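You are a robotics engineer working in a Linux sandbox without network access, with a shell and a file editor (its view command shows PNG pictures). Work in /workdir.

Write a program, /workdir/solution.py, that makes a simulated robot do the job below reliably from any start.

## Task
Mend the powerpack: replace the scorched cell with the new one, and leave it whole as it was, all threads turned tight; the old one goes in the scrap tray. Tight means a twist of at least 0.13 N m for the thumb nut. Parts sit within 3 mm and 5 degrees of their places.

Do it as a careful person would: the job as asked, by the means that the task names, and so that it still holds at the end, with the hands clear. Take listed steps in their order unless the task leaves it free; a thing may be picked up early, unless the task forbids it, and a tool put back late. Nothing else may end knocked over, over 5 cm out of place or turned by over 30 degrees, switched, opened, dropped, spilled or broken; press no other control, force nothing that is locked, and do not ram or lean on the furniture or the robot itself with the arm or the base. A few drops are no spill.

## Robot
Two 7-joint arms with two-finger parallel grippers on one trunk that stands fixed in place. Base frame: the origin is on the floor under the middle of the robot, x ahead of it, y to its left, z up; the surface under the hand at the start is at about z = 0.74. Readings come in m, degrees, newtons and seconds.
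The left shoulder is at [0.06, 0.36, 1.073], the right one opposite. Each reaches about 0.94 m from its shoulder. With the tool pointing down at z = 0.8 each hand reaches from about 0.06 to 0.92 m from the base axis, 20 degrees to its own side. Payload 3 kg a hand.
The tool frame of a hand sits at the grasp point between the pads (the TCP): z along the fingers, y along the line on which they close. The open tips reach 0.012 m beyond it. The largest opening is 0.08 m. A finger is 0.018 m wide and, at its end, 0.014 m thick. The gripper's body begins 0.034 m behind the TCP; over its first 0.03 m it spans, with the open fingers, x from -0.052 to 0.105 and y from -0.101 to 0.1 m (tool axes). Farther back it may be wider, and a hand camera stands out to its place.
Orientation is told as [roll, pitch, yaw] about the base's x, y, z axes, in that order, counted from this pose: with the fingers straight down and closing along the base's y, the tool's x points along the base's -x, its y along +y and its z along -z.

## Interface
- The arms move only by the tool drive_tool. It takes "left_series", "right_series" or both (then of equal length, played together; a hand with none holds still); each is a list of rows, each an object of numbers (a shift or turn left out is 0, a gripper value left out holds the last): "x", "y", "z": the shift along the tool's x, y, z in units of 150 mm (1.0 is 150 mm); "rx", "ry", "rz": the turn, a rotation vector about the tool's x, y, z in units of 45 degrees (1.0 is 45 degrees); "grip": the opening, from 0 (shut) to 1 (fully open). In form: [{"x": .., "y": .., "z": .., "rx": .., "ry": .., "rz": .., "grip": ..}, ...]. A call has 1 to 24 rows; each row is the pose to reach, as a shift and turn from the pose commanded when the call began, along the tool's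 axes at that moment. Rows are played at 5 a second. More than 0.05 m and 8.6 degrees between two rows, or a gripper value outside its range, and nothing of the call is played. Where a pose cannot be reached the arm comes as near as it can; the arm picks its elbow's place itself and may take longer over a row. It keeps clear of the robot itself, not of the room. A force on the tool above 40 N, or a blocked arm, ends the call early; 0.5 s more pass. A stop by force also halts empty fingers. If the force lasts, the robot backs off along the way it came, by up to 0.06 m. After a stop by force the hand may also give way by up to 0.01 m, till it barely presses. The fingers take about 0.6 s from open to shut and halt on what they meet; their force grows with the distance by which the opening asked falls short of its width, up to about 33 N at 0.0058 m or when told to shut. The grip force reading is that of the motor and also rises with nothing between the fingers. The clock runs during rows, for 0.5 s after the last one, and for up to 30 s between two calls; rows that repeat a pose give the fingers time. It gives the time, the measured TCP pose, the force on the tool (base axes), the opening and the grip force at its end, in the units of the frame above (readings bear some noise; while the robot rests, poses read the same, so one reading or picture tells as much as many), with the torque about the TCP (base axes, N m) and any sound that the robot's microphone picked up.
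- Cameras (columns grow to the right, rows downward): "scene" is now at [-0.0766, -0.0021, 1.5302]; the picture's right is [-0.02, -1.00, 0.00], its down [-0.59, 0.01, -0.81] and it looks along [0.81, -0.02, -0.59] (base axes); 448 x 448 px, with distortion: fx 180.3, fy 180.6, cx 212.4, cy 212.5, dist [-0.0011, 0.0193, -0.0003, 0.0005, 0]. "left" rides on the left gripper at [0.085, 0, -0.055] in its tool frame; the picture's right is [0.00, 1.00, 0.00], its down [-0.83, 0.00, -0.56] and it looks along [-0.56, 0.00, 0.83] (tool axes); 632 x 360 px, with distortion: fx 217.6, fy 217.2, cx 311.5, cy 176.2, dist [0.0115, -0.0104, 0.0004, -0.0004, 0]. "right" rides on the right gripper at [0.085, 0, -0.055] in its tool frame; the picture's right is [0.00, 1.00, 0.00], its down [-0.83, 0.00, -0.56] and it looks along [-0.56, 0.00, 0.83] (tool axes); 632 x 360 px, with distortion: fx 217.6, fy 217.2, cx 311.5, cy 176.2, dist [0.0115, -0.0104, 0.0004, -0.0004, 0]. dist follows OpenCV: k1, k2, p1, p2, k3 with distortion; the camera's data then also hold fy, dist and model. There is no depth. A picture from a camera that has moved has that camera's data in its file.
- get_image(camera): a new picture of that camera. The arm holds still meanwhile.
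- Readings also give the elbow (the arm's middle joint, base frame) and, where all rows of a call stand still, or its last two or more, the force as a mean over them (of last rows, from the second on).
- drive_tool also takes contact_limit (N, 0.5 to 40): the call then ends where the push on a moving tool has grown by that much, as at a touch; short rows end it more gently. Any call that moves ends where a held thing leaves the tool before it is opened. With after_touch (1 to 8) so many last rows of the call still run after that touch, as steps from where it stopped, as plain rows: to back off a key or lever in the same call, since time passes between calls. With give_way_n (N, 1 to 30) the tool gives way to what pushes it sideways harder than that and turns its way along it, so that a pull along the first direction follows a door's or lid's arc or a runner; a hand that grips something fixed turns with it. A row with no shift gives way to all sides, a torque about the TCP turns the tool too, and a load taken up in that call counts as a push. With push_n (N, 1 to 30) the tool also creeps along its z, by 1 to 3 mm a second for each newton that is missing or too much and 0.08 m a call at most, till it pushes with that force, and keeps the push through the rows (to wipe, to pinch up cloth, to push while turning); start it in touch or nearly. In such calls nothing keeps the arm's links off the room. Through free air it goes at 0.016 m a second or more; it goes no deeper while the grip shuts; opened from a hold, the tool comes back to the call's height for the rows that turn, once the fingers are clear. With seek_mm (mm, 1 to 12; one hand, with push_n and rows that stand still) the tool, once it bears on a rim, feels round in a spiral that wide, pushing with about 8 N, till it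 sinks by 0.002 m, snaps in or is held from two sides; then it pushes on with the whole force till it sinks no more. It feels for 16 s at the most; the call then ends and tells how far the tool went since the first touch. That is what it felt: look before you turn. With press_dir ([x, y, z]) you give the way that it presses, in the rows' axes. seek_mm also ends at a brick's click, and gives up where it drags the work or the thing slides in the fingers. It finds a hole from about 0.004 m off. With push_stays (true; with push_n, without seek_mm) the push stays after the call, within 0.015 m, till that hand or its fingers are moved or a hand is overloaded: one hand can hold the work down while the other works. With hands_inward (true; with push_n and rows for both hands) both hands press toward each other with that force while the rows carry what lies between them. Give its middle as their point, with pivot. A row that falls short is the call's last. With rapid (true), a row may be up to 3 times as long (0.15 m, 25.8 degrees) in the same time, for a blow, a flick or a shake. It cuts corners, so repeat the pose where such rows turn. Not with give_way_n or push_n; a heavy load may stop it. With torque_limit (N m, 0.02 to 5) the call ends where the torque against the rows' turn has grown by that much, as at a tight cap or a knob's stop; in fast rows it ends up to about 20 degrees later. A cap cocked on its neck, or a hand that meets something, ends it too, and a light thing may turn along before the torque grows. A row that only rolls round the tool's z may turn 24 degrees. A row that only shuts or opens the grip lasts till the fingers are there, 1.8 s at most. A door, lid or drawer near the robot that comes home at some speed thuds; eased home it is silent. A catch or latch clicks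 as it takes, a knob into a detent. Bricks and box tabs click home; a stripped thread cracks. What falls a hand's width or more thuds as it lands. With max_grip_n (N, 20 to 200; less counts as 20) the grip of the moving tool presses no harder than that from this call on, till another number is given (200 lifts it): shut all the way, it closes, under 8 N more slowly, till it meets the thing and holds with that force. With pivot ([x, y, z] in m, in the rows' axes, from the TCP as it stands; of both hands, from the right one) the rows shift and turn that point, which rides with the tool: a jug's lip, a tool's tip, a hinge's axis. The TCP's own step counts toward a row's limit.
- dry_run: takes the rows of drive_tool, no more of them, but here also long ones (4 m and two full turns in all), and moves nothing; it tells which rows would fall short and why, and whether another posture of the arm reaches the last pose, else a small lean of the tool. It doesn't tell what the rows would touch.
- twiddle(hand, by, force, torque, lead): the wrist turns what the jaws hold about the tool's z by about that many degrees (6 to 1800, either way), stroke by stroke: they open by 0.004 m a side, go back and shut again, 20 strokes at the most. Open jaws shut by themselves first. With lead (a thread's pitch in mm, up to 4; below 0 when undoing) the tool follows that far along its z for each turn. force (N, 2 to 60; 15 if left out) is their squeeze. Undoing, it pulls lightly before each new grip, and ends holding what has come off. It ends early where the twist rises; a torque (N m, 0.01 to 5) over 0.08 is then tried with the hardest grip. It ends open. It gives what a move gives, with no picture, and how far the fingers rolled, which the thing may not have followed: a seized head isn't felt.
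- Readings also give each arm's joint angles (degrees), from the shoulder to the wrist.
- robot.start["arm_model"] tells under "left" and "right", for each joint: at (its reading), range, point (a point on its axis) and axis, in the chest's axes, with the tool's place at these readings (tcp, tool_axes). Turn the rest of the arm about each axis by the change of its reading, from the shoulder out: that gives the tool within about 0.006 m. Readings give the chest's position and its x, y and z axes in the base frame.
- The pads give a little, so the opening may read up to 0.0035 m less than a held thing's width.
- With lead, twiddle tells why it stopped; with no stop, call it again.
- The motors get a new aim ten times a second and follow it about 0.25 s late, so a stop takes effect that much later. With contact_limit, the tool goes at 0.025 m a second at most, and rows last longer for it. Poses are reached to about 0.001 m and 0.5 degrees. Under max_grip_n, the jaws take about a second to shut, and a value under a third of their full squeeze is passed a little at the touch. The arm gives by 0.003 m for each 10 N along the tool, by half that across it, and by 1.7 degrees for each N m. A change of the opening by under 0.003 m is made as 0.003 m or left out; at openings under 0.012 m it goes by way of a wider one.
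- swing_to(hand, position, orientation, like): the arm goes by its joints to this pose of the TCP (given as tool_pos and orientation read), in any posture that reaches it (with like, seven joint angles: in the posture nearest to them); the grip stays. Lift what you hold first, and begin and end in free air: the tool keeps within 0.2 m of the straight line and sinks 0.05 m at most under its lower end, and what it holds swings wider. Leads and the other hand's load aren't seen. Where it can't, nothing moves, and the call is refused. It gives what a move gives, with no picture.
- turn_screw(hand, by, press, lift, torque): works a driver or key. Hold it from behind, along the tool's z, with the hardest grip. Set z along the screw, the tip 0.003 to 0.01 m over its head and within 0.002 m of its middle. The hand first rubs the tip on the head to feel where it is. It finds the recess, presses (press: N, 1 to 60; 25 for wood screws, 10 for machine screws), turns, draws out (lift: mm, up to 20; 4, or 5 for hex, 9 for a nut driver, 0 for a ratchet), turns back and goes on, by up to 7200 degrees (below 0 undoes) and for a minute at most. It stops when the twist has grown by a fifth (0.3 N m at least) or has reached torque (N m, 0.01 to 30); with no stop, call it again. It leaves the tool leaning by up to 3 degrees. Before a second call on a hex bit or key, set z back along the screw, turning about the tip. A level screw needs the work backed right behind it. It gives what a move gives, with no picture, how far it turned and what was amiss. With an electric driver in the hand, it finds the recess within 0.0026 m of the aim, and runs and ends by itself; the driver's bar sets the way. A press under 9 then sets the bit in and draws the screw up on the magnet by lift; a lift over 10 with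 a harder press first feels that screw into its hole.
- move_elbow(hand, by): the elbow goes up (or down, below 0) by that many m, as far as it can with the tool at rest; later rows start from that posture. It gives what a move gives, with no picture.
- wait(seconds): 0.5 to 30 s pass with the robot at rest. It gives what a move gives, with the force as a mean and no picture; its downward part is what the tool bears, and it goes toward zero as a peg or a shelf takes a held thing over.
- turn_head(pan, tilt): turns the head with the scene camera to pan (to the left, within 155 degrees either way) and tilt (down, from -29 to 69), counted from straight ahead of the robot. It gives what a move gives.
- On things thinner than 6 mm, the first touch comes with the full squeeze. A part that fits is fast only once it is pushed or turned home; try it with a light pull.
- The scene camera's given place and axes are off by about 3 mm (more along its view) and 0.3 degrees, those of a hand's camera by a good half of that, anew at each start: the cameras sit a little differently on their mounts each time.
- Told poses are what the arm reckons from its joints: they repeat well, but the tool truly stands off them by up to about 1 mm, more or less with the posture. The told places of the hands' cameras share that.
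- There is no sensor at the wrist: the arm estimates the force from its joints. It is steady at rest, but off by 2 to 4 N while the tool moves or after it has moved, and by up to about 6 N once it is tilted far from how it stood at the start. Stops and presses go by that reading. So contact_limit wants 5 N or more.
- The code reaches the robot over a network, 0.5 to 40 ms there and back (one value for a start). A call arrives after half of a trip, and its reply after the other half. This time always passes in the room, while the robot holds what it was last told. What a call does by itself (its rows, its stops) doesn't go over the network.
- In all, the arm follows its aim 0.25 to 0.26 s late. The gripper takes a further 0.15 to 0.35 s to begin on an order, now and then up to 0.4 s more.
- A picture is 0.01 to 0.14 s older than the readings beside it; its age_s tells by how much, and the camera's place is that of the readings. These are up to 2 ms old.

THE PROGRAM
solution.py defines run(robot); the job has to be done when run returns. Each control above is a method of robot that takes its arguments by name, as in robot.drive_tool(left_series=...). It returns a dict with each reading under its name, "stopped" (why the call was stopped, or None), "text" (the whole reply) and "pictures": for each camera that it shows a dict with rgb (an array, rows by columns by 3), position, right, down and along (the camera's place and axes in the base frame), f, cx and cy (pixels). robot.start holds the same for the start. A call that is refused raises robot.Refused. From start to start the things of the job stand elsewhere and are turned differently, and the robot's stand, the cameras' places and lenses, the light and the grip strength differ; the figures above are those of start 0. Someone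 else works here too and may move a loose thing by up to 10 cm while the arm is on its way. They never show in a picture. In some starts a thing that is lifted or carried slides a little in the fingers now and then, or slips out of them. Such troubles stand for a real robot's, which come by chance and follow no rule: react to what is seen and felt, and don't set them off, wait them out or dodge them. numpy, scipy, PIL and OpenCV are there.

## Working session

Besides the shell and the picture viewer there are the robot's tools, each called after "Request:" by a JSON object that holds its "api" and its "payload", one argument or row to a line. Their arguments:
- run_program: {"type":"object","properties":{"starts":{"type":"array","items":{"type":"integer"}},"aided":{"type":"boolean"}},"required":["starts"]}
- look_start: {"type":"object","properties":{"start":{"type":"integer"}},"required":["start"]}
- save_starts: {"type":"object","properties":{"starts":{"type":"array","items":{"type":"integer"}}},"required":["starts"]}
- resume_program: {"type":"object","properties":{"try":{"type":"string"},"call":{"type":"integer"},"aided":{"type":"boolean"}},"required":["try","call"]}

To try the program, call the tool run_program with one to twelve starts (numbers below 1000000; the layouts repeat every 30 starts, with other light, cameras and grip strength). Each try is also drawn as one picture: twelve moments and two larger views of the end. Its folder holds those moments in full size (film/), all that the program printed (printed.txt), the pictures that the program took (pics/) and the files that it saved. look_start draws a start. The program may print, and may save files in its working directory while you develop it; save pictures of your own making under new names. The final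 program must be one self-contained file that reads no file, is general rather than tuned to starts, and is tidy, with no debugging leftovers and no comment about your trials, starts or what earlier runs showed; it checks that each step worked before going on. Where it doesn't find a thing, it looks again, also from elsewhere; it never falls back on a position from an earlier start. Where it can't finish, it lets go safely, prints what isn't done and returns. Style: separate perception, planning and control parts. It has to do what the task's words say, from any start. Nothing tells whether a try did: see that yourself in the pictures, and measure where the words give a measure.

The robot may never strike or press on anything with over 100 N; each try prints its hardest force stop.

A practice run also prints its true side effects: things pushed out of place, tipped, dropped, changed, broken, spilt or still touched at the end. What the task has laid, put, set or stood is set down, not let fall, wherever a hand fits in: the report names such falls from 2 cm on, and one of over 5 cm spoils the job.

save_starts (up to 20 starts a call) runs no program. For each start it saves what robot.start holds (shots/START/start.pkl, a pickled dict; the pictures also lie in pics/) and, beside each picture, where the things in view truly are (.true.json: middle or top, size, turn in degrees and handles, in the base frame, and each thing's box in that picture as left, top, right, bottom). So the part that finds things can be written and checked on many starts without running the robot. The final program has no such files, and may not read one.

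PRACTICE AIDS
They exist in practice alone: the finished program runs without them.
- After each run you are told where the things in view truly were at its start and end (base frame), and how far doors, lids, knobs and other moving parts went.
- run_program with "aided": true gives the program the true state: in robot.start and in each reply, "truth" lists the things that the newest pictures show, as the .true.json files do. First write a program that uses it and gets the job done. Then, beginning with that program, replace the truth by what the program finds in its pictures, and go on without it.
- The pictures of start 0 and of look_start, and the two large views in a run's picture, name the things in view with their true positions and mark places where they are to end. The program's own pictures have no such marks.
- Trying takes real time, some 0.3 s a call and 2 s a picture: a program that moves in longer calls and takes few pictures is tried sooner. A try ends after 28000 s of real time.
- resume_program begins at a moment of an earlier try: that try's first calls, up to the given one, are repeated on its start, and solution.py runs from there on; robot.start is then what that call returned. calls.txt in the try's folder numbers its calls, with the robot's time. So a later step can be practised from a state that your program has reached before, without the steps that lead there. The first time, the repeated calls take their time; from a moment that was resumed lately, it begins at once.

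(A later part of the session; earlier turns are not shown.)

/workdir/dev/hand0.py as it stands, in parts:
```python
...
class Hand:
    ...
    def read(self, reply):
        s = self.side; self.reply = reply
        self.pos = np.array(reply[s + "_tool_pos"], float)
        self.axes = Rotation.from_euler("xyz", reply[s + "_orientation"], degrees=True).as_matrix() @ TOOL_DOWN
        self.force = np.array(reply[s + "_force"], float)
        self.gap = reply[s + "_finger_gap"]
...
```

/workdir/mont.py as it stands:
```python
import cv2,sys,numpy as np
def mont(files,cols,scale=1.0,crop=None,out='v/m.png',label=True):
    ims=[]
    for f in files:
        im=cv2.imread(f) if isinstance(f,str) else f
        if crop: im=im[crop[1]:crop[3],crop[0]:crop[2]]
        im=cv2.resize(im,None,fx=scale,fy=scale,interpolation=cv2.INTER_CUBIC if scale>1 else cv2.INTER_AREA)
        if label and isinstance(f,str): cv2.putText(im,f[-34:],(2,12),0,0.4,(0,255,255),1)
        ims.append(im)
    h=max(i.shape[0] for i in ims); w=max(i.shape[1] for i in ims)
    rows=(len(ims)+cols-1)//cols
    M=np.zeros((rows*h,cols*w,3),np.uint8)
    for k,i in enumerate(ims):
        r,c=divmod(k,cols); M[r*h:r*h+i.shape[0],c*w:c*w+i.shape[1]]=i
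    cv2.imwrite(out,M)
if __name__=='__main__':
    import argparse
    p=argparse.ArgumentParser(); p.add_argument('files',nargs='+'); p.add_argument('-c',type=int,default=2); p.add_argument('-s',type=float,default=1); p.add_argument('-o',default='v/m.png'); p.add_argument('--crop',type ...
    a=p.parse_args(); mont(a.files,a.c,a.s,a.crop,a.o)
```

View /workdir/v/a.png

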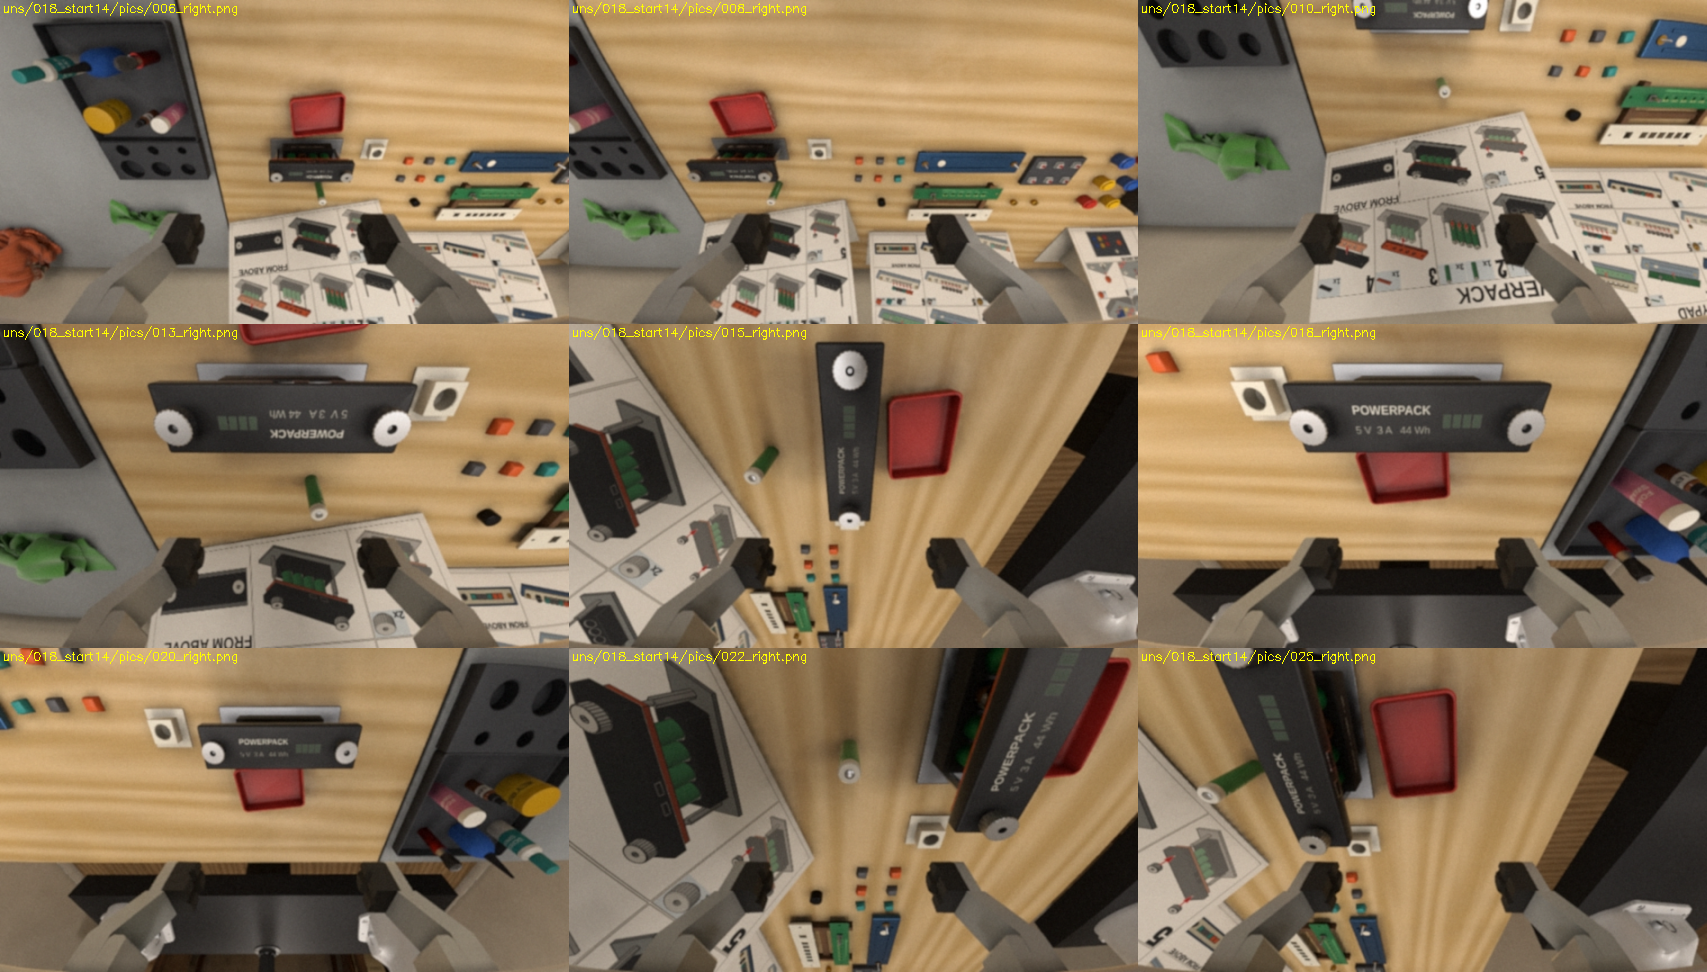

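```bash
cd /workdir; cat > src/10_geometry.py <<'E'
# ======================================================================== geometry
# Lengths are in m and angles in degrees. A thing's pose is [x, y, z, roll, pitch, yaw]; its own
# frame has its origin in the middle of its underside and x along its length. A hand's pose is
# [x, y, z, yaw, pitch].

TABLE = 0.74
STUD_X = 0.063
STUD_TOP = 0.099
SOCKET_X = (-0.0338, -0.0113, 0.0113, 0.0338)
SOCKET_FLOOR = 0.008
HOLDER_TOP = 0.030
CELL_RADIUS, CELL_LENGTH, CAP_LENGTH = 0.009, 0.066, 0.009
FRAME_SEAT, FRAME_HEIGHT = 0.066, 0.009
LID_SEAT, LID_HEIGHT = 0.075, 0.015
NUT_SEAT, NUT_HEIGHT, NUT_RADIUS = 0.090, 0.013, 0.0105
TRAY_FLOOR = 0.004
THREAD_PITCH, THREAD_LENGTH = 0.0008, 0.005

TOOL_DOWN = np.diag([-1.0, 1.0, -1.0])
FULL_OPENING = 0.08


def turned(roll, pitch, yaw):
    return Rotation.from_euler("xyz", [roll, pitch, yaw], degrees=True).as_matrix()


def tool_axes(yaw, pitch=0.0):
    return turned(0.0, pitch, yaw) @ TOOL_DOWN


def to_base(pose, points):
    """Points given in a thing's own frame, in the base frame."""
    return np.asarray(points, float) @ turned(*pose[3:]).T + pose[:3]


def to_thing(pose, points):
    return (np.asarray(points, float) - pose[:3]) @ turned(*pose[3:])


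def upright(x, y, z=TABLE, yaw=0.0):
    return np.array([x, y, z, 0.0, 0.0, yaw])


def unit(vectors):
    return vectors / np.maximum(np.linalg.norm(vectors, axis=-1, keepdims=True), 1e-12)


def nearest_turn(angle, wanted, period):
    """The angle, changed by whole periods so that it lies nearest to the wanted one."""
    return angle + period * np.round((wanted - angle) / period)


class Solid:
    """A part of a thing. Its `trait` is what it has more of than its surroundings in a picture
    (None: it only hides others); `rim` uses the edge of its top instead of its silhouette."""

    SPACING = 0.002

    def __init__(self, x, low, high, trait, rim):
        self.x, self.low, self.high, self.trait, self.rim = x, low, high, trait, rim

    @staticmethod
    def _span(start, ray, low, high):
        ray = np.where(np.abs(ray) < 1e-9, 1e-9, ray)
        a, b = (low - start) / ray, (high - start) / ray
        return np.minimum(a, b), np.maximum(a, b)

    def hides(self, eye, points, margin):
        """Which points lie behind this solid, grown by the margin."""
        ray = points - eye
        enter, leave = self._span(eye[2], ray[:, 2], self.low - margin, self.high + margin)
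        side_enter, side_leave = self._side_span(eye[:2] - (self.x, 0.0), ray[:, :2], margin)
        enter, leave = np.maximum(enter, side_enter), np.minimum(leave, side_leave)
        return (enter < leave) & (leave > 0) & (enter < 1 - 2 * abs(margin) / np.linalg.norm(ray, axis=1))


class Box(Solid):
    def __init__(self, length, width, low, high, trait, rim=False, rounding=0.0):
        super().__init__(0.0, low, high, trait, rim)
        self.half = np.array([length, width, high - low]) / 2
        self.rounding = rounding

    def _side_span(self, start, ray, margin):
        enter, leave = self._span(start, ray, -self.half[:2] - margin, self.half[:2] + margin)
        return enter.max(axis=1), leave.min(axis=1)

    def outline(self, eye):
        """Points of the outline as seen from the eye, its direction there and the way outward."""
        middle, core, axes = np.array([0.0, 0.0, (self.low + self.high) / 2]), self.half - self.rounding, np.eye(3)
        strokes = []
        for along, a, b in ((0, 1, 2), (1, 0, 2), (2, 0, 1)):
            steps = np.arange(-core[along] + self.SPACING, core[along] - self.SPACING / 2, self.SPACING)
            for sign_a, sign_b in ((1, 1), (1, -1), (-1, 1), (-1, -1)):
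                face_a, face_b = sign_a * axes[a], sign_b * axes[b]
                corner = middle + core * (face_a + face_b)
                if self.rim:
                    wanted, outward = b == 2 and sign_b > 0, face_a
                else:
                    wanted, outward = (face_a @ (eye - corner)) * (face_b @ (eye - corner)) < 0, face_a + face_b
                if wanted and len(steps):
                    points = corner + steps[:, None] * axes[along]
                    normal = unit(np.cross(axes[along], eye - points))
                    normal *= np.sign(normal @ outward)[:, None]
                    strokes.append((points + self.rounding * normal, np.tile(axes[along], (len(steps), 1)), normal))
        return [np.concatenate(column) for column in zip(*strokes)]


class Drum(Solid):
    def __init__(self, x, radius, low, high, trait, rim=False):
        super().__init__(x, low, high, trait, rim)
        self.radius = radius

    def _side_span(self, start, ray, margin):
        a, b = np.maximum((ray ** 2).sum(axis=1), 1e-12), ray @ start
        root = np.sqrt(np.maximum(b * b - a * (start @ start - (self.radius + margin) ** 2), 0.0))
        return (-b - root) / a, (-b + root) / a

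    def outline(self, eye):
        """Points of the outline as seen from the eye, its direction there and the way outward."""
        axis, up = np.array([self.x, 0.0, 0.0]), np.array([0.0, 0.0, 1.0])
        angle = np.linspace(0, 2 * np.pi, max(12, int(8 * self.radius / self.SPACING)), endpoint=False)
        spoke = np.stack([np.cos(angle), np.sin(angle), 0 * angle], axis=1)
        facing = spoke @ (eye - axis) > self.radius
        strokes = []
        for height, end_seen in ((self.high, eye[2] > self.high), (self.low, eye[2] < self.low)):
            wanted = np.full(len(angle), height == self.high) if self.rim else facing != end_seen
            strokes.append((axis + self.radius * spoke[wanted] + height * up, np.cross(up, spoke[wanted]), spoke[wanted]))
        distance = np.linalg.norm((eye - axis)[:2])
        if not self.rim and distance > self.radius:
            heights = np.arange(self.low + self.SPACING, self.high - self.SPACING / 2, self.SPACING)
            for sign in (-1, 1):
                side = np.arctan2(eye[1], eye[0] - self.x) + sign * np.arccos(self.radius / distance)
                normal = np.tile([np.cos(side), np.sin(side), 0.0], (len(heights), 1))
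                strokes.append((axis + self.radius * normal + heights[:, None] * up, np.tile(up, (len(heights), 1)), normal))
        return [np.concatenate(column) for column in zip(*strokes)]


def nut_shape(x=0.0, low=0.0):
    top = low + NUT_HEIGHT
    return [Drum(x, NUT_RADIUS - 0.0002, low, top, "pale", rim=True), Drum(x, 0.0024, top, top, "dark", rim=True)]


def cell_shape(x=0.0, low=0.0, scorched=False):
    neck = low + CELL_LENGTH - CAP_LENGTH
    return [Drum(x, CELL_RADIUS, low, neck, "dark" if scorched else "green"),
            Drum(x, CELL_RADIUS, neck, low + CELL_LENGTH, "dark" if scorched else "pale", rim=scorched)]


def frame_shape(low=0.0):
    return [Box(0.146, 0.034, low, low + FRAME_HEIGHT, "red")]


def lid_shape(low=0.0):
    return [Box(0.156, 0.044, low, low + LID_HEIGHT, "dark", rounding=0.0015)]


def tray_shape():
    return [Box(0.100, 0.075, 0.0, 0.025, "red", rim=True, rounding=0.001)]


def pack_shape(cells=(), frame=False, lid=False, nuts=()):
    """The powerpack with the cells (socket, scorched) and the nuts (end, rise) that are on it."""
    solids = [Box(0.156, 0.056, 0.0, SOCKET_FLOOR, "pale", rim=True), Box(0.104, 0.030, SOCKET_FLOOR, HOLDER_TOP, "dark")]
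    for end in (-1, 1):
        solids += [Drum(end * STUD_X, 0.0045, SOCKET_FLOOR, 0.045, None), Drum(end * STUD_X, 0.0025, 0.045, STUD_TOP, None)]
    for socket, scorched in cells:
        solids += cell_shape(SOCKET_X[socket], SOCKET_FLOOR, scorched)
    if frame:
        solids += frame_shape(FRAME_SEAT)
    if lid:
        solids += lid_shape(LID_SEAT)
    for end, rise in nuts:
        solids += nut_shape(end * STUD_X, NUT_SEAT + rise)
    return solids


E
cat > src/20_percept.py <<'E'
# ====================================================================== perception


def ramp(values, low, high):
    return np.clip((values - low) / (high - low), 0.0, 1.0)


class View:
    """A picture of a hand camera. `mount` is how that camera sits off its told place."""

    def __init__(self, picture, gap, mount):
        self.told_eye = np.array(picture["position"], float)
        told = np.array([picture["right"], picture["down"], picture["along"]], float)
        self.told_axes = Rotation.from_matrix(told).as_matrix()
        self.focal = np.array([picture["f"], picture.get("fy", picture["f"])])
        self.centre = np.array([picture["cx"], picture["cy"]])
        self.lens = picture.get("dist", [0.0] * 5)
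        self.mount = mount
        rgb = np.asarray(picture["rgb"], np.float32)
        self.clear = self._beside_fingers(rgb.shape[:2], gap)
        self._read_colours(rgb)

    def _beside_fingers(self, size, gap):
        clear = np.ones(size, np.uint8)
        inner = gap / 2 * self.focal[0] / 0.118 - 5
        for side in (-1, 1):
            corners = np.array([(inner, 52), (inner + 58, 52), (inner + 175, 190), (inner + 20, 190), (inner, 125)])
            cv2.fillPoly(clear, [np.int32(self.centre + corners * (side, 1))], 0)
        clear[:2], clear[-14:], clear[:, :2], clear[:, -2:] = 0, 0, 0, 0
        return clear.astype(np.float32)

    def _read_colours(self, rgb):
        """Traits (for edges) and shares from 0 to 1 (for areas), with the wood as the colour standard."""
        smooth = cv2.GaussianBlur(rgb, (0, 0), 0.7)
        r, g, b = np.log(smooth + 8).transpose(2, 0, 1)
        wood = (r - g > 0.05) & (r - g < 0.4) & (g - b > 0.2) & (g - b < 0.8) & (g > np.log(70)) & (self.clear > 0)
        if wood.mean() > 0.03:
            smooth *= np.array([190.0, 156.0, 103.0], np.float32) / np.median(smooth[wood], axis=0)
        red, green, blue = smooth.transpose(2, 0, 1)
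        r, g, b = np.log(smooth + 8).transpose(2, 0, 1)
        self.traits = {"dark": -red, "pale": 1.5 * blue - 0.6 * red, "green": 1.6 * (green - 0.8 * red - 0.2 * blue),
                       "red": 1.5 * (red - 1.25 * green)}
        brightest = smooth.max(axis=2)
        self.shares = {
            "dark": ramp(brightest, 115, 85) * ramp(r - g, 0.45, 0.3) * ramp(g - r, 0.3, 0.15),
            "pale": ramp(blue, 65, 95) * ramp(r - b, 0.38, 0.22) * ramp(np.abs(r - g), 0.25, 0.15),
            "green": ramp(np.minimum(g - r, g - b), 0.05, 0.22),
            "red": ramp(r - g, 0.5, 0.75) * ramp(g - b, 0.45, 0.3),
            "orange": ramp(r - g, 0.45, 0.65) * ramp(g - b, 0.25, 0.45) * ramp(red, 60, 90),
            "brown": ramp(brightest, 115, 90) * ramp(r - g, 0.15, 0.28) * ramp(g - b, 0.1, 0.25),
            "wood": ramp(r - g, 0.04, 0.1) * ramp(r - g, 0.42, 0.34) * ramp(g - b, 0.16, 0.24) * ramp(g - b, 0.85, 0.75)
            * ramp(green, 50, 65),
        }

    def placed(self, mount=None):
        """The camera's place and its axes (as rows) in the base frame."""
        mount = self.mount if mount is None else mount
        return self.told_eye + mount[:3] @ self.told_axes, turned(*mount[3:]) @ self.told_axes

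    def project(self, points, mount=None):
        eye, axes = self.placed(mount)
        local = (points - eye) @ axes.T
        depth = np.maximum(local[..., 2], 1e-4)
        x, y = np.clip(local[..., 0] / depth, -1.7, 1.7), np.clip(local[..., 1] / depth, -1.1, 1.1)
        k1, k2, p1, p2, k3 = self.lens
        r2 = x * x + y * y
        radial = 1 + r2 * (k1 + r2 * (k2 + r2 * k3))
        bent = np.stack([x * radial + 2 * p1 * x * y + p2 * (r2 + 2 * x * x),
                         y * radial + p1 * (r2 + 2 * y * y) + 2 * p2 * x * y], axis=-1)
        return bent * self.focal + self.centre

    @staticmethod
    def sample(image, pixels):
        if pixels.size == 0:
            return np.zeros(pixels.shape[:-1], np.float32)
        grid = pixels.astype(np.float32).reshape(pixels.shape[0], -1, 2)
        return cv2.remap(image, grid, None, cv2.INTER_LINEAR, borderValue=0).reshape(pixels.shape[:-1])

    def share(self, colour, points):
        """How much of the colour shows at these points, or None where too few of them are in view."""
        pixels = self.project(np.asarray(points, float).reshape(-1, 3))
        seen = self.sample(self.clear, pixels) > 0.99
        return float(self.sample(self.shares[colour], pixels)[seen].mean()) if seen.mean() > 0.5 else None


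class Edges:
    """The outline of a shape in one view, and where the picture shows it within `reach` pixels."""

    FAINT, STRONG = 3.0, 12.0

    def __init__(self, view, shape, pose, mount, reach, others):
        self.view = view
        eye = view.placed(mount)[0]
        own_eye = to_thing(pose, eye)
        found = []
        for solid in (solid for solid in shape if solid.trait):
            points, along, outward = solid.outline(own_eye)
            seen = np.ones(len(points), bool)
            for other in (other for other in shape if other is not solid and other.high > other.low):
                seen &= ~other.hides(own_eye, points, 0.0008 if solid.high <= other.low + 1e-6 or other.trait is None else -0.0003)
            for other_shape, other_pose in others:
                for other in other_shape:
                    seen &= ~other.hides(to_thing(other_pose, eye), to_thing(other_pose, to_base(pose, points)), 0.002)
            pixels, ahead, beside = (view.project(to_base(pose, points + 1e-4 * way), mount) for way in (0, along, outward))
            normal = unit((ahead - pixels)[:, ::-1] * (1, -1))
            normal *= np.sign((normal * (beside - pixels)).sum(axis=1))[:, None]
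            seen &= view.sample(view.clear, pixels) > 0.99
            length = np.linalg.norm(ahead - pixels, axis=1) * Solid.SPACING / 1e-4
            offset, strength = self._search(view.traits[solid.trait], pixels[seen], normal[seen], reach)
            found.append((points[seen], pixels[seen], normal[seen], offset, strength, np.clip(length[seen] / 2, 0.1, 1.0)))
        self.points, self.pixels, self.normal, self.offset, self.strength, self.size = map(np.concatenate, zip(*found))

    def _search(self, trait, pixels, normal, reach):
        steps = np.arange(-reach - 1.5, reach + 1.6, 0.5)
        line = pixels[:, None] + steps[:, None] * normal[:, None]
        aside = normal[:, None, ::-1] * (1, -1)
        inside = self.view.sample(self.view.clear, line) > 0.99
        profile = sum(self.view.sample(trait, line + shift * aside) for shift in (-1, 0, 1)) / 3
        fall = (profile[:, :-4] - profile[:, 4:]) / 2 * (inside[:, :-4] & inside[:, 4:])
        steps = steps[2:-2]
        peak = (fall[:, 1:-1] >= fall[:, :-2]) & (fall[:, 1:-1] > fall[:, 2:])
        merit = np.sqrt(np.maximum(fall[:, 1:-1], 0)) * peak * (1 - 0.5 * (steps[1:-1] / reach) ** 2)
        best, rows = merit.argmax(axis=1) + 1, np.arange(len(pixels))
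        before, top, after = (fall[rows, best + shift] for shift in (-1, 0, 1))
        offset = steps[best] + 0.25 * (before - after) / np.minimum(before - 2 * top + after, -1e-6)
        return np.clip(offset, -reach, reach), ramp(top, self.FAINT, self.STRONG) * (merit[rows, best - 1] > 0)

    def misfit(self, pose, mount):
        moved = self.view.project(to_base(pose, self.points), mount) - self.pixels
        return (moved * self.normal).sum(axis=1) - self.offset


class Fit:
    """The pose at which a shape's outline lies on the edges of the views.

    `free` tells how far each part of the pose may be from the guess, `mount_free` the same for the
    camera's mount; `others` are (shape, pose) of things that may stand in the way. `support` is the
    share of the outline that the pictures bear out, `seen` how much of it they could show."""

    FLAT = (0.02, 0.02, 0, 0, 0, 20)
    ROUND = (0.02, 0.02, 0, 0, 0, 0)
    NUDGE = np.array([1e-4] * 3 + [0.02] * 3 + [1e-4] * 3 + [0.02] * 3)

    def __init__(self, views, shape, guess, free=FLAT, mount_free=(0,) * 6, others=(), reaches=(9, 6, 4, 3, 2)):
        start = np.concatenate([guess, np.zeros(6)])
        spread = np.concatenate([free, mount_free]).astype(float)
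        state, used = start.copy(), np.flatnonzero(spread)
        for reach in (*reaches, None):
            edges = [Edges(view, shape, state[:6], view.mount + state[6:], reach or 2, others) for view in views]
            strength, size = (np.concatenate([getattr(e, name) for e in edges]) for name in ("strength", "size"))

            def misfit(at):
                return np.concatenate([e.misfit(at[:6], e.view.mount + at[6:]) for e in edges])

            error = misfit(state)
            if reach is None or not len(error) or not len(used):
                continue
            slopes = np.stack([(misfit(state + self.NUDGE * np.eye(12)[k]) - error) / self.NUDGE[k] for k in used], axis=1)
            slopes, off, step = slopes * spread[used], (state - start)[used] / spread[used], np.zeros(len(used))
            for width in reach * np.array([2.0, 1.2, 0.8, 0.6, 0.6]):
                weight = strength * size * np.clip(1 - ((error + slopes @ step) / width) ** 2, 0, 1) ** 2
                weighted = slopes.T * weight
                step = -np.linalg.solve(weighted @ slopes + np.eye(len(used)), weighted @ error + off)
            state[used] += step * spread[used]
        self.pose, self.mount_change, self.edges = state[:6], state[6:], edges
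        self.seen = float(size.sum())
        self.support = float((size * np.sqrt(strength) * (np.abs(error) < 1.2)).sum() / max(self.seen, 8.0))


E
cat > dev/tools.py <<'E'
import json,glob,os,sys
import numpy as np, cv2
np.set_printoptions(suppress=True,linewidth=200,precision=2)
src=''.join(open(f).read() for f in sorted(glob.glob('/workdir/src/*.py')))
exec(compile(src,'src','exec'),globals())
def load(f,gap=0.08,mount=None):
    d=json.load(open(f[:-4]+'.json')); d['rgb']=cv2.imread(f)[:,:,::-1].copy()
    v=View(d,gap,np.zeros(6) if mount is None else mount); v.rgb=d['rgb']; v.name=f; return v
def loadrun(run):
    log=json.load(open(run+'/log.json')); fs=sorted(glob.glob(run+'/pics/*_right.png'))[1:]; m=np.zeros(6); V={}; T={}
    for f,l in zip(fs,log):
        V[l['tag']]=load(f,l['gap'],m)
        for x in l['truth']: T[x['name']]=x
    return V,T,m
def draw(e,s=3,pad=25,crop=True):
    im=cv2.resize(e.view.rgb[:,:,::-1],None,fx=s,fy=s,interpolation=cv2.INTER_CUBIC)
    q=lambda p:tuple(np.int32(np.round(((p+0.5)*s-0.5)*16)).tolist())
    for p,n,o,st in zip(e.pixels,e.normal,e.offset,e.strength):
        cv2.circle(im,q(p),16,(0,255,0) if st>0.3 and abs(o)<1.2 else (0,0,255),-1,cv2.LINE_AA,4)
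        if st>0.3: cv2.line(im,q(p),q(p+n*o*4),(0,255,255),1,cv2.LINE_AA,4)
    if crop and len(e.pixels):
        l,t=np.maximum(0,(e.pixels.min(0)-pad)*s).astype(int); r,b=((e.pixels.max(0)+pad)*s).astype(int); im=im[t:b,l:r]
    return im
sys.path.insert(0,'/workdir')
from mont import mont
E
cat > dev/t1.py <<'E'
from tools import *
import time
shape=pack_shape([(k,False) for k in range(4)],True,True,[(-1,0),(1,0)])
for run in sorted(glob.glob('runs/018_*')):
    V,T,m=loadrun(run); c=T['contact lid']['centre']; g=upright(c[0]+0.002,c[1]-0.002,TABLE,92)
    vs=[V[k] for k in ['c0','c90','c180','c180h']]
    t=time.time()
    single=[Fit([v],shape,g) for v in vs]
    f=Fit(vs,shape,np.mean([s.pose for s in single],axis=0),mount_free=(0.002,)*3+(0.2,)*3); m+=f.mount_change
    s2=[Fit([v],shape,g) for v in vs]
    print(run[9:],'err',(f.pose[:2]-c[:2])*1000,'%.2f'%f.pose[5],'sup %.2f'%f.support,'mount',m[:3]*1000,m[3:],'single',np.array([(s.pose[:2]-f.pose[:2])*1000 for s in s2]).ravel(),'%.1fs'%(time.time()-t))
    if run.endswith('start14'): mont([draw(e) for e in f.edges[:3]],2,out='v/a.png')
E
python3 dev/t1.py
```

```text
start0 err [1.44 0.96] 89.96 sup 0.84 mount [0.39 0.78 0.52] [-0.3  -0.14 -0.15] single [ 0.03  0.17 -0.   -0.31 -0.19  0.14  0.21  0.  ] 2.5s
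start12 err [-0.62  1.5 ] 90.07 sup 0.85 mount [-2.18  2.22  0.73] [-0.16 -0.01 -0.06] single [ 0.03  0.22 -0.02 -0.33 -0.21  0.09  0.28  0.06] 2.1s
start14 err [-0.42  1.72] 89.68 sup 0.85 mount [-0.62  1.97  1.52] [-0.25 -0.03 -0.36] single [ 0.05  0.14 -0.08 -0.43 -0.28  0.12  0.33  0.11] 2.8s
start19 err [-2.09  0.56] 90.09 sup 0.85 mount [ 0.24  2.58 -1.38] [-0.31 -0.18  0.07] single [ 0.01  0.23  0.06 -0.1  -0.18  0.06  0.19 -0.04] 2.5s
start2 err [ 1.28 -0.03] 89.70 sup 0.85 mount [ 1.07  2.69 -1.09] [-0.35 -0.16 -0.66] single [ 0.05 -0.03 -0.09 -0.18 -0.02  0.12  0.03  0.09] 2.3s
start25 err [-2.16  0.57] 90.45 sup 0.87 mount [-0.12  3.23  1.98] [-0.32 -0.07  0.04] single [-0.01  0.04  0.04 -0.   -0.12  0.    0.2  -0.04] 1.8s
start28 err [-0.46  0.15] 89.48 sup 0.84 mount [-0.24  0.75 -0.81] [-0.37 -0.34 -0.2 ] single [ 0.    0.01 -0.03 -0.01 -0.18 -0.1   0.46  0.25] 2.1s
start3 err [-1.24 -0.52] 89.81 sup 0.84 mount [ 0.2   1.34 -1.06] [-0.31 -0.08 -0.32] single [ 0.05  0.08 -0.07 -0.13 -0.13  0.08  0.46  0.16] 2.5s
start5 err [-1.06 -1.08] 89.91 sup 0.82 mount [-0.13  1.16 -3.77] [-0.14 -0.22 -0.15] single [ 0.02  0.38  0.01 -0.42 -0.2   0.09  0.27 -0.08] 2.5s
start7 err [1.89 0.17] 89.96 sup 0.80 mount [-0.23  1.08 -0.49] [-0.37 -0.14 -0.13] single [ 0.03  0.06  0.02 -0.06 -0.13  0.09  0.42  0.01] 2.3s
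start8 err [ 1.71 -0.4 ] 90.05 sup 0.86 mount [-0.94  2.74 -2.14] [-0.33 -0.19 -0.15] single [ 0.03  0.1  -0.02 -0.15 -0.25  0.15  0.26  0.06] 2.3s
start9 err [-1.73 -0.22] 89.97 sup 0.87 mount [-0.25  3.59 -1.25] [-0.28 -0.2  -0.17] single [ 0.04  0.09  0.01 -0.3  -0.14  0.16  0.1   0.05] 2.3s
```

View /workdir/v/a.png

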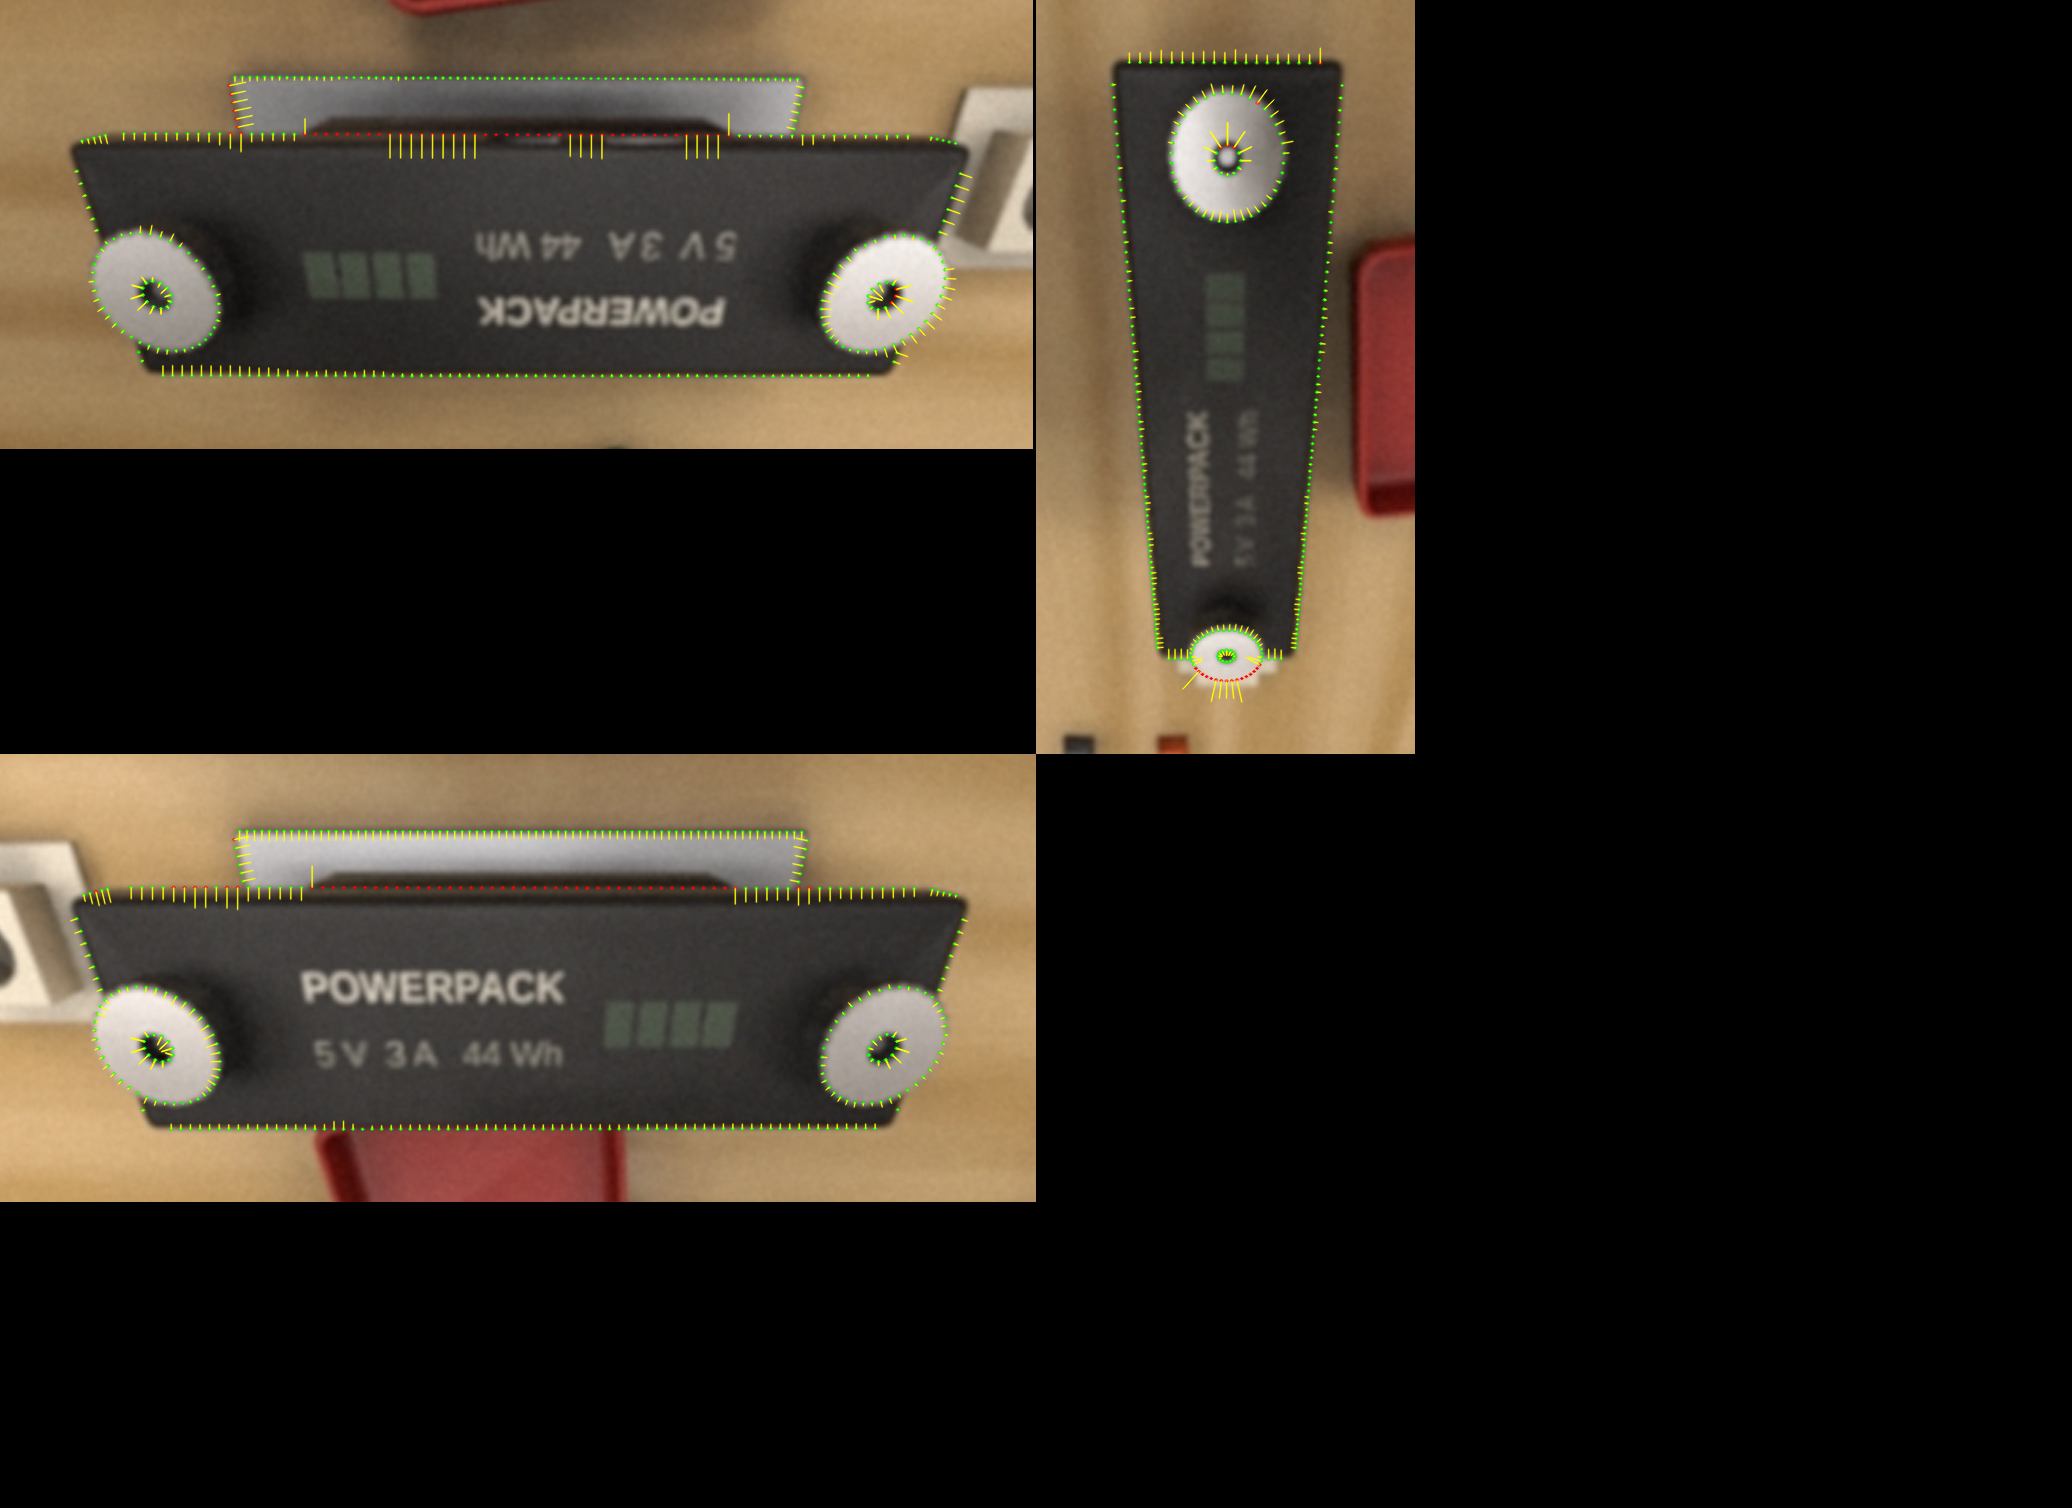

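```bash
cd /workdir; python3 - <<'E'
from mont import mont
import cv2
def c(f,l,t,r,b,s): return cv2.resize(cv2.imread(f)[t:b,l:r],None,fx=s,fy=s,interpolation=cv2.INTER_CUBIC)
mont([c('runs/018_start7/pics/015_right.png',170,215,450,330,3),c('runs/018_start3/pics/015_right.png',170,215,450,330,3),c('runs/009_start1/pics/200_right.png',170,135,450,330,3),c('runs/011_start1/pics/181_right.png',170,135,450,330,3)],2,out='v/a.png')
E
```

```text
(no output)
```

View /workdir/v/a.png

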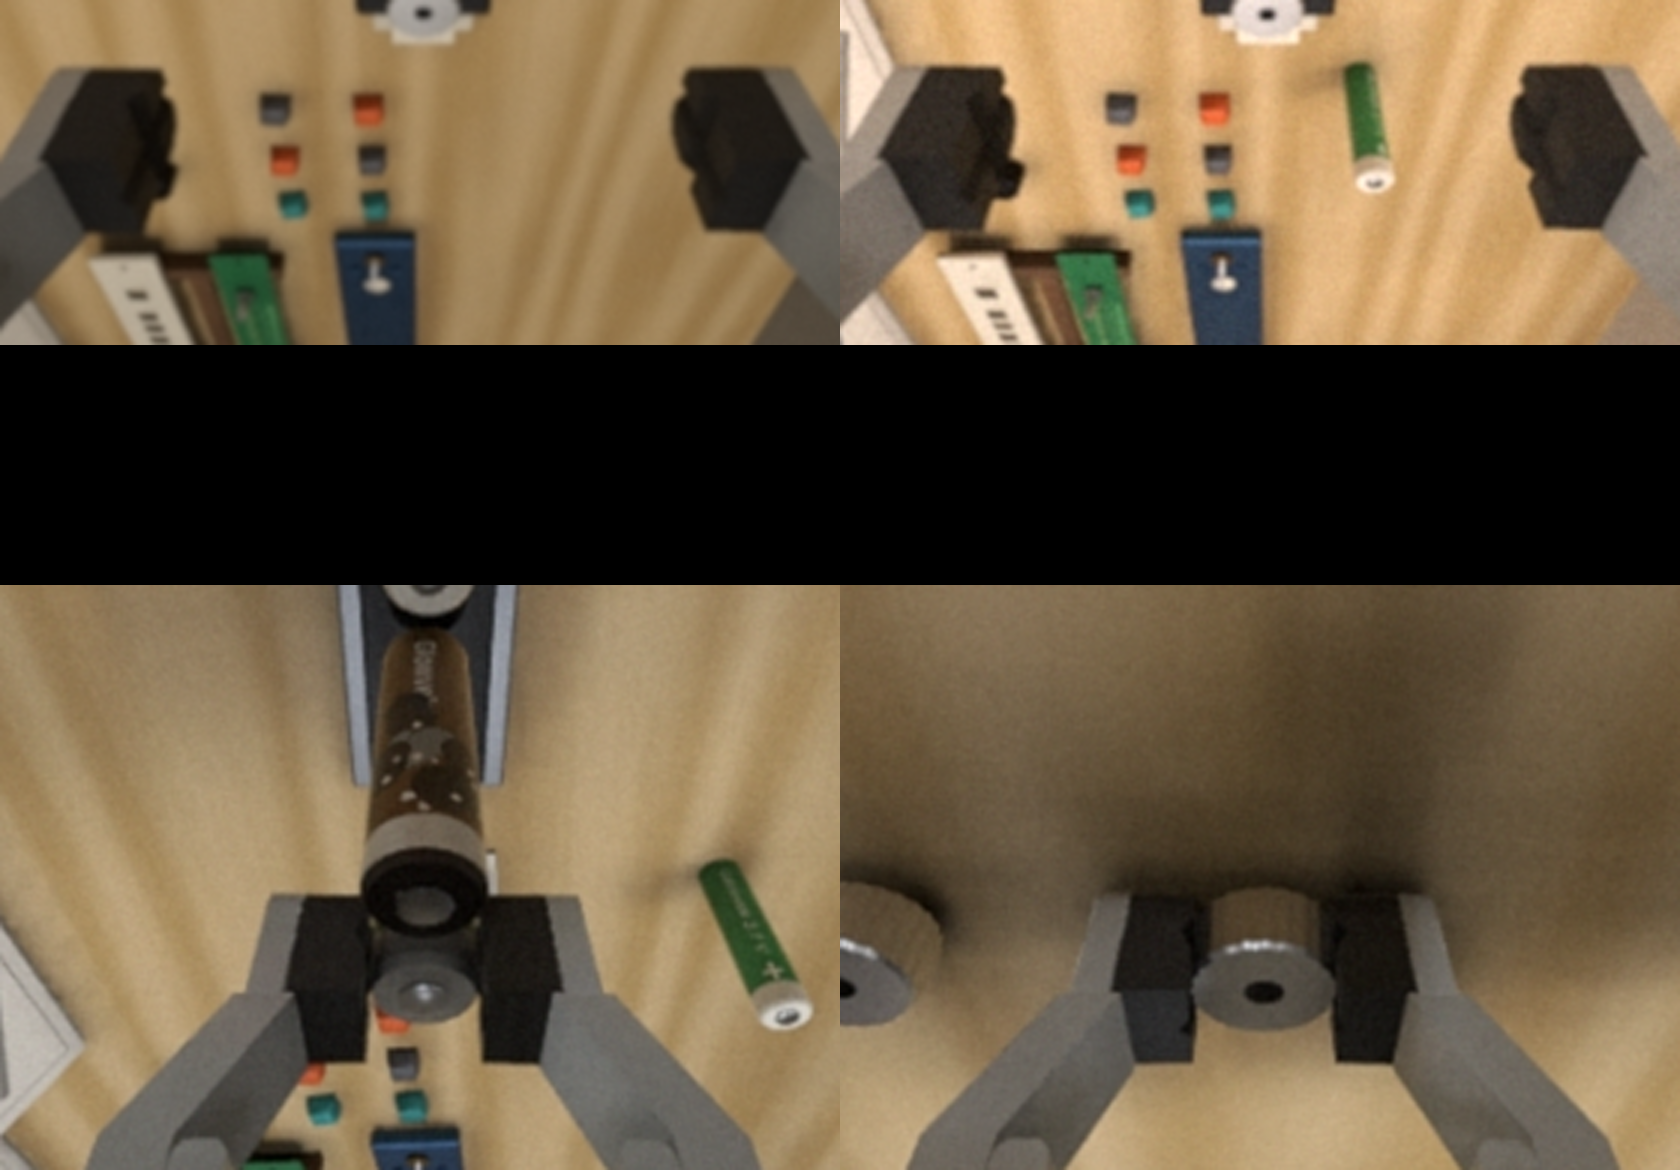

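```bash
cd /workdir; cat > dev/t2.py <<'E'
from tools import *
from scipy.optimize import minimize_scalar
shape=pack_shape([(k,False) for k in range(4)],True,True,[(-1,0),(1,0)])
def sub(p):
    k=p.argmax(); return k+0.5*(p[k-1]-p[k+1])/(p[k-1]-2*p[k]+p[k+1])
out=[]
for run in sorted(glob.glob('runs/018_*')):
    V,T,m=loadrun(run); c=T['contact lid']['centre']; g=upright(c[0],c[1],TABLE,90)
    log={l['tag']:l for l in json.load(open(run+'/log.json'))}
    vs=[V[k] for k in ['c0','c90','c180','c180h']]
    f=Fit(vs,shape,g,mount_free=(0.002,)*3+(0.2,)*3); m+=f.mount_change
    v=V['c90']; l=log['c90']; P=np.array(l['pos']); A=np.array(l['axes']); red=-v.traits['dark']
    res=[]
    for mm in (m,m*0):
        r=[]
        for s in (-1,1):
            u0,v0=v.project(P+A@np.array([0.009,s*0.046,0.012]),mm)
            col=red[int(v0)-9:int(v0)+10,int(u0)-4:int(u0)+5].mean(1); r.append(int(v0)-9+1+sub(col[:-2]-col[2:])-v0)
        # inner edge near pad top corner
        uu=[]
        for s in (-1,1):
            u0,v0=v.project(P+A@np.array([0.009,s*0.0415,0.012]),mm); vv=int(round(v0+r[0]+3))
            row=red[vv-1:vv+2,int(u0)-9:int(u0)+10].mean(0); uu.append(int(u0)-9+1+sub((row[:-2]-row[2:])*s)-u0)
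        res+=[np.mean(r),r[1]-r[0],np.mean(uu),uu[1]-uu[0]]
    out.append(res); print(run[9:].ljust(8),np.array(res),v.focal,v.centre)
out=np.array(out); print(out.mean(0),out.std(0))
E
python3 dev/t2.py
```

```text
Traceback (most recent call last):
  File "/workdir/dev/t2.py", line 18, in <module>
    col=red[int(v0)-9:int(v0)+10,int(u0)-4:int(u0)+5].mean(1); r.append(int(v0)-9+1+sub(col[:-2]-col[2:])-v0)
                                                                                    ~~~^^^^^^^^^^^^^^^^^^
  File "/workdir/dev/t2.py", line 5, in sub
    k=p.argmax(); return k+0.5*(p[k-1]-p[k+1])/(p[k-1]-2*p[k]+p[k+1])
                                       ~^^^^^
IndexError: index 17 is out of bounds for axis 0 with size 17
```

```bash
cd /workdir; sed -i 's/k=p.argmax(); return/k=p[1:-1].argmax()+1; return/; s/0.009,s\*0.046,0.012/0.009,s*0.046,0.014/; s/0.009,s\*0.0415,0.012/0.009,s*0.0415,0.014/' dev/t2.py; python3 dev/t2.py
```

```text
start0   [ 0.39 -1.16 -5.99  2.    1.74 -5.09 -6.9   3.63] [217.6 217.2] [311.5 176.2]
start12  [ 2.04 -6.87 -7.64  8.67  2.53  0.2  -0.83  6.06] [217.6 217.2] [311.5 176.2]
start14  [-2.43  6.89 -3.72  6.46 -1.12 13.42 -2.25  9.38] [217.6 217.2] [311.5 176.2]
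start19  [ 4.64  3.   -0.1   8.36  5.3   0.14  2.13 -9.87] [217.6 217.2] [311.5 176.2]
start2   [ 5.01 -1.24 -3.49 -4.88  4.47 -1.65 -3.25 -3.15] [217.6 217.2] [311.5 176.2]
start25  [ 0.18 -1.69  0.57  4.06  6.59 -0.13  3.72 -4.09] [217.6 217.2] [311.5 176.2]
start28  [ 2.54 -5.23 -2.83  5.01  2.41 -5.35 -4.24  2.63] [217.6 217.2] [311.5 176.2]
start3   [ 6.78  0.74  1.65 -6.11  4.58 -0.46  1.04 -8.07] [217.6 217.2] [311.5 176.2]
start5   [-3.89 16.4  -6.38 -3.77  3.87 -0.32  0.69 -9.68] [217.6 217.2] [311.5 176.2]
start7   [  4.92  -0.06  -3.25  -6.77  14.44 -12.53   1.33  -6.44] [217.6 217.2] [311.5 176.2]
start8   [  5.38  -0.01  -3.4   -4.79   2.82  -0.81  -2.87 -11.27] [217.6 217.2] [311.5 176.2]
start9   [ 7.08 -3.79  0.43 -1.87  0.42  0.24  1.7  -5.83] [217.6 217.2] [311.5 176.2]
[ 2.72  0.58 -2.84  0.53  4.   -1.03 -0.81 -3.06] [3.4  5.89 2.85 5.6  3.74 5.65 2.98 6.57]
```

```bash
cd /workdir; sed -i 's/0.009,s\*0.046,0.014/0.007,s*0.046,0.011/; s/0.009,s\*0.0415,0.014/0.007,s*0.0405,0.011/' dev/t2.py; python3 dev/t2.py
```

```text
start0   [ 2.87  0.66 -3.46 -6.61  2.72 -0.07 -5.21 -6.22] [217.6 217.2] [311.5 176.2]
start12  [ 3.45 -0.28  1.33 -6.97 -0.46 -0.36  4.65 -2.31] [217.6 217.2] [311.5 176.2]
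start14  [ 4.1   1.35 -0.07 -5.89  1.6   0.04  1.37 -3.13] [217.6 217.2] [311.5 176.2]
start19  [ 2.4   0.09  3.37 -6.03 -2.92  0.13  2.15 -7.96] [217.6 217.2] [311.5 176.2]
start2   [ 1.45  0.83 -3.57 -4.93 -3.65 -1.59 -3.29 -1.25] [217.6 217.2] [311.5 176.2]
start25  [ 3.22 -0.2   3.9  -6.12 -1.56 -0.12  3.76 -2.17] [217.6 217.2] [311.5 176.2]
start28  [ 2.5   0.86  1.15 -6.97  1.84 -0.23  0.2  -8.49] [217.6 217.2] [311.5 176.2]
start3   [-1.27  0.77  1.65 -4.22 -3.59 -0.43  1.07 -6.16] [217.6 217.2] [311.5 176.2]
start5   [  0.     0.37   2.96  -4.15  -4.3   -0.32  13.12 -32.57] [217.6 217.2] [311.5 176.2]
start7   [ 1.02 -0.12 -3.76 -6.38 -0.15 -0.7  -3.88 -7.25] [217.6 217.2] [311.5 176.2]
start8   [ 0.65 -0.15 -3.88 -5.07 -5.38 -0.72 -2.77 -9.09] [217.6 217.2] [311.5 176.2]
start9   [-0.23  1.02  3.79 -4.85 -7.75  0.24  3.56 -7.55] [217.6 217.2] [311.5 176.2]
[ 1.68  0.43  0.28 -5.68 -1.97 -0.34  1.23 -7.85] [1.6  0.53 3.01 0.96 3.05 0.47 4.75 7.89]
```

```bash
cd /workdir; cat > dev/t3.py <<'E'
from tools import *
for run in sorted(glob.glob('runs/018_*'))[:6]:
    V,T,m=loadrun(run)
    log={l['tag']:l for l in json.load(open(run+'/log.json'))}
    o=[]
    for k in ['s1','c0','c90','c180']:
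        l=log[k]; P=np.array(l['pos']); A=np.array(l['axes']); v=V[k]
        o.append(((v.told_eye-P)@A-[0.085,0,-0.055])*1000)
    print(run[9:].ljust(8),*o, (v.told_axes@A).round(4)[2]*1000)
ims=[]
for run in sorted(glob.glob('runs/018_*')):
    V,T,m=loadrun(run); ims.append(cv2.resize(V['c90'].rgb[232:252,200:425,::-1],None,fx=4,fy=3,interpolation=cv2.INTER_CUBIC))
mont(ims,1,out='v/a.png')
E
python3 dev/t3.py
```

```text
start0   [-1.3  1.2  0.7] [-1.2  1.3  0.5] [-1.01 -1.55  0.49] [ 1.29 -0.81  0.6 ] [-563.1   -0.5  826.4]
start12  [0.8 1.1 0.5] [0.7 1.1 0.3] [-1.11  0.7   0.49] [-0.79 -1.42  0.45] [-562.    -0.6  827.1]
start14  [0.1 1.5 0.3] [0.3 1.3 0.4] [-1.2   0.41  0.44] [-0.3  -1.55  0.5 ] [-562.4    0.4  826.8]
start19  [ 1.3  -0.3   0.15] [ 1.5 -0.1  0.5] [-0.21  1.15  0.69] [-1.3  -0.25  0.5 ] [-562.5    0.5  826.8]
start2   [-1.    0.1   0.45] [-1.3  0.1  0.4] [ 0.2  -1.25  0.15] [ 1.1 -0.   0.6] [-562.5    0.6  826.8]
start25  [ 1.11 -0.15  0.75] [1.8 0.2 0.4] [-0.29  1.41  0.15] [-1.31  0.04  0.75] [-563.6   -2.   826. ]
```

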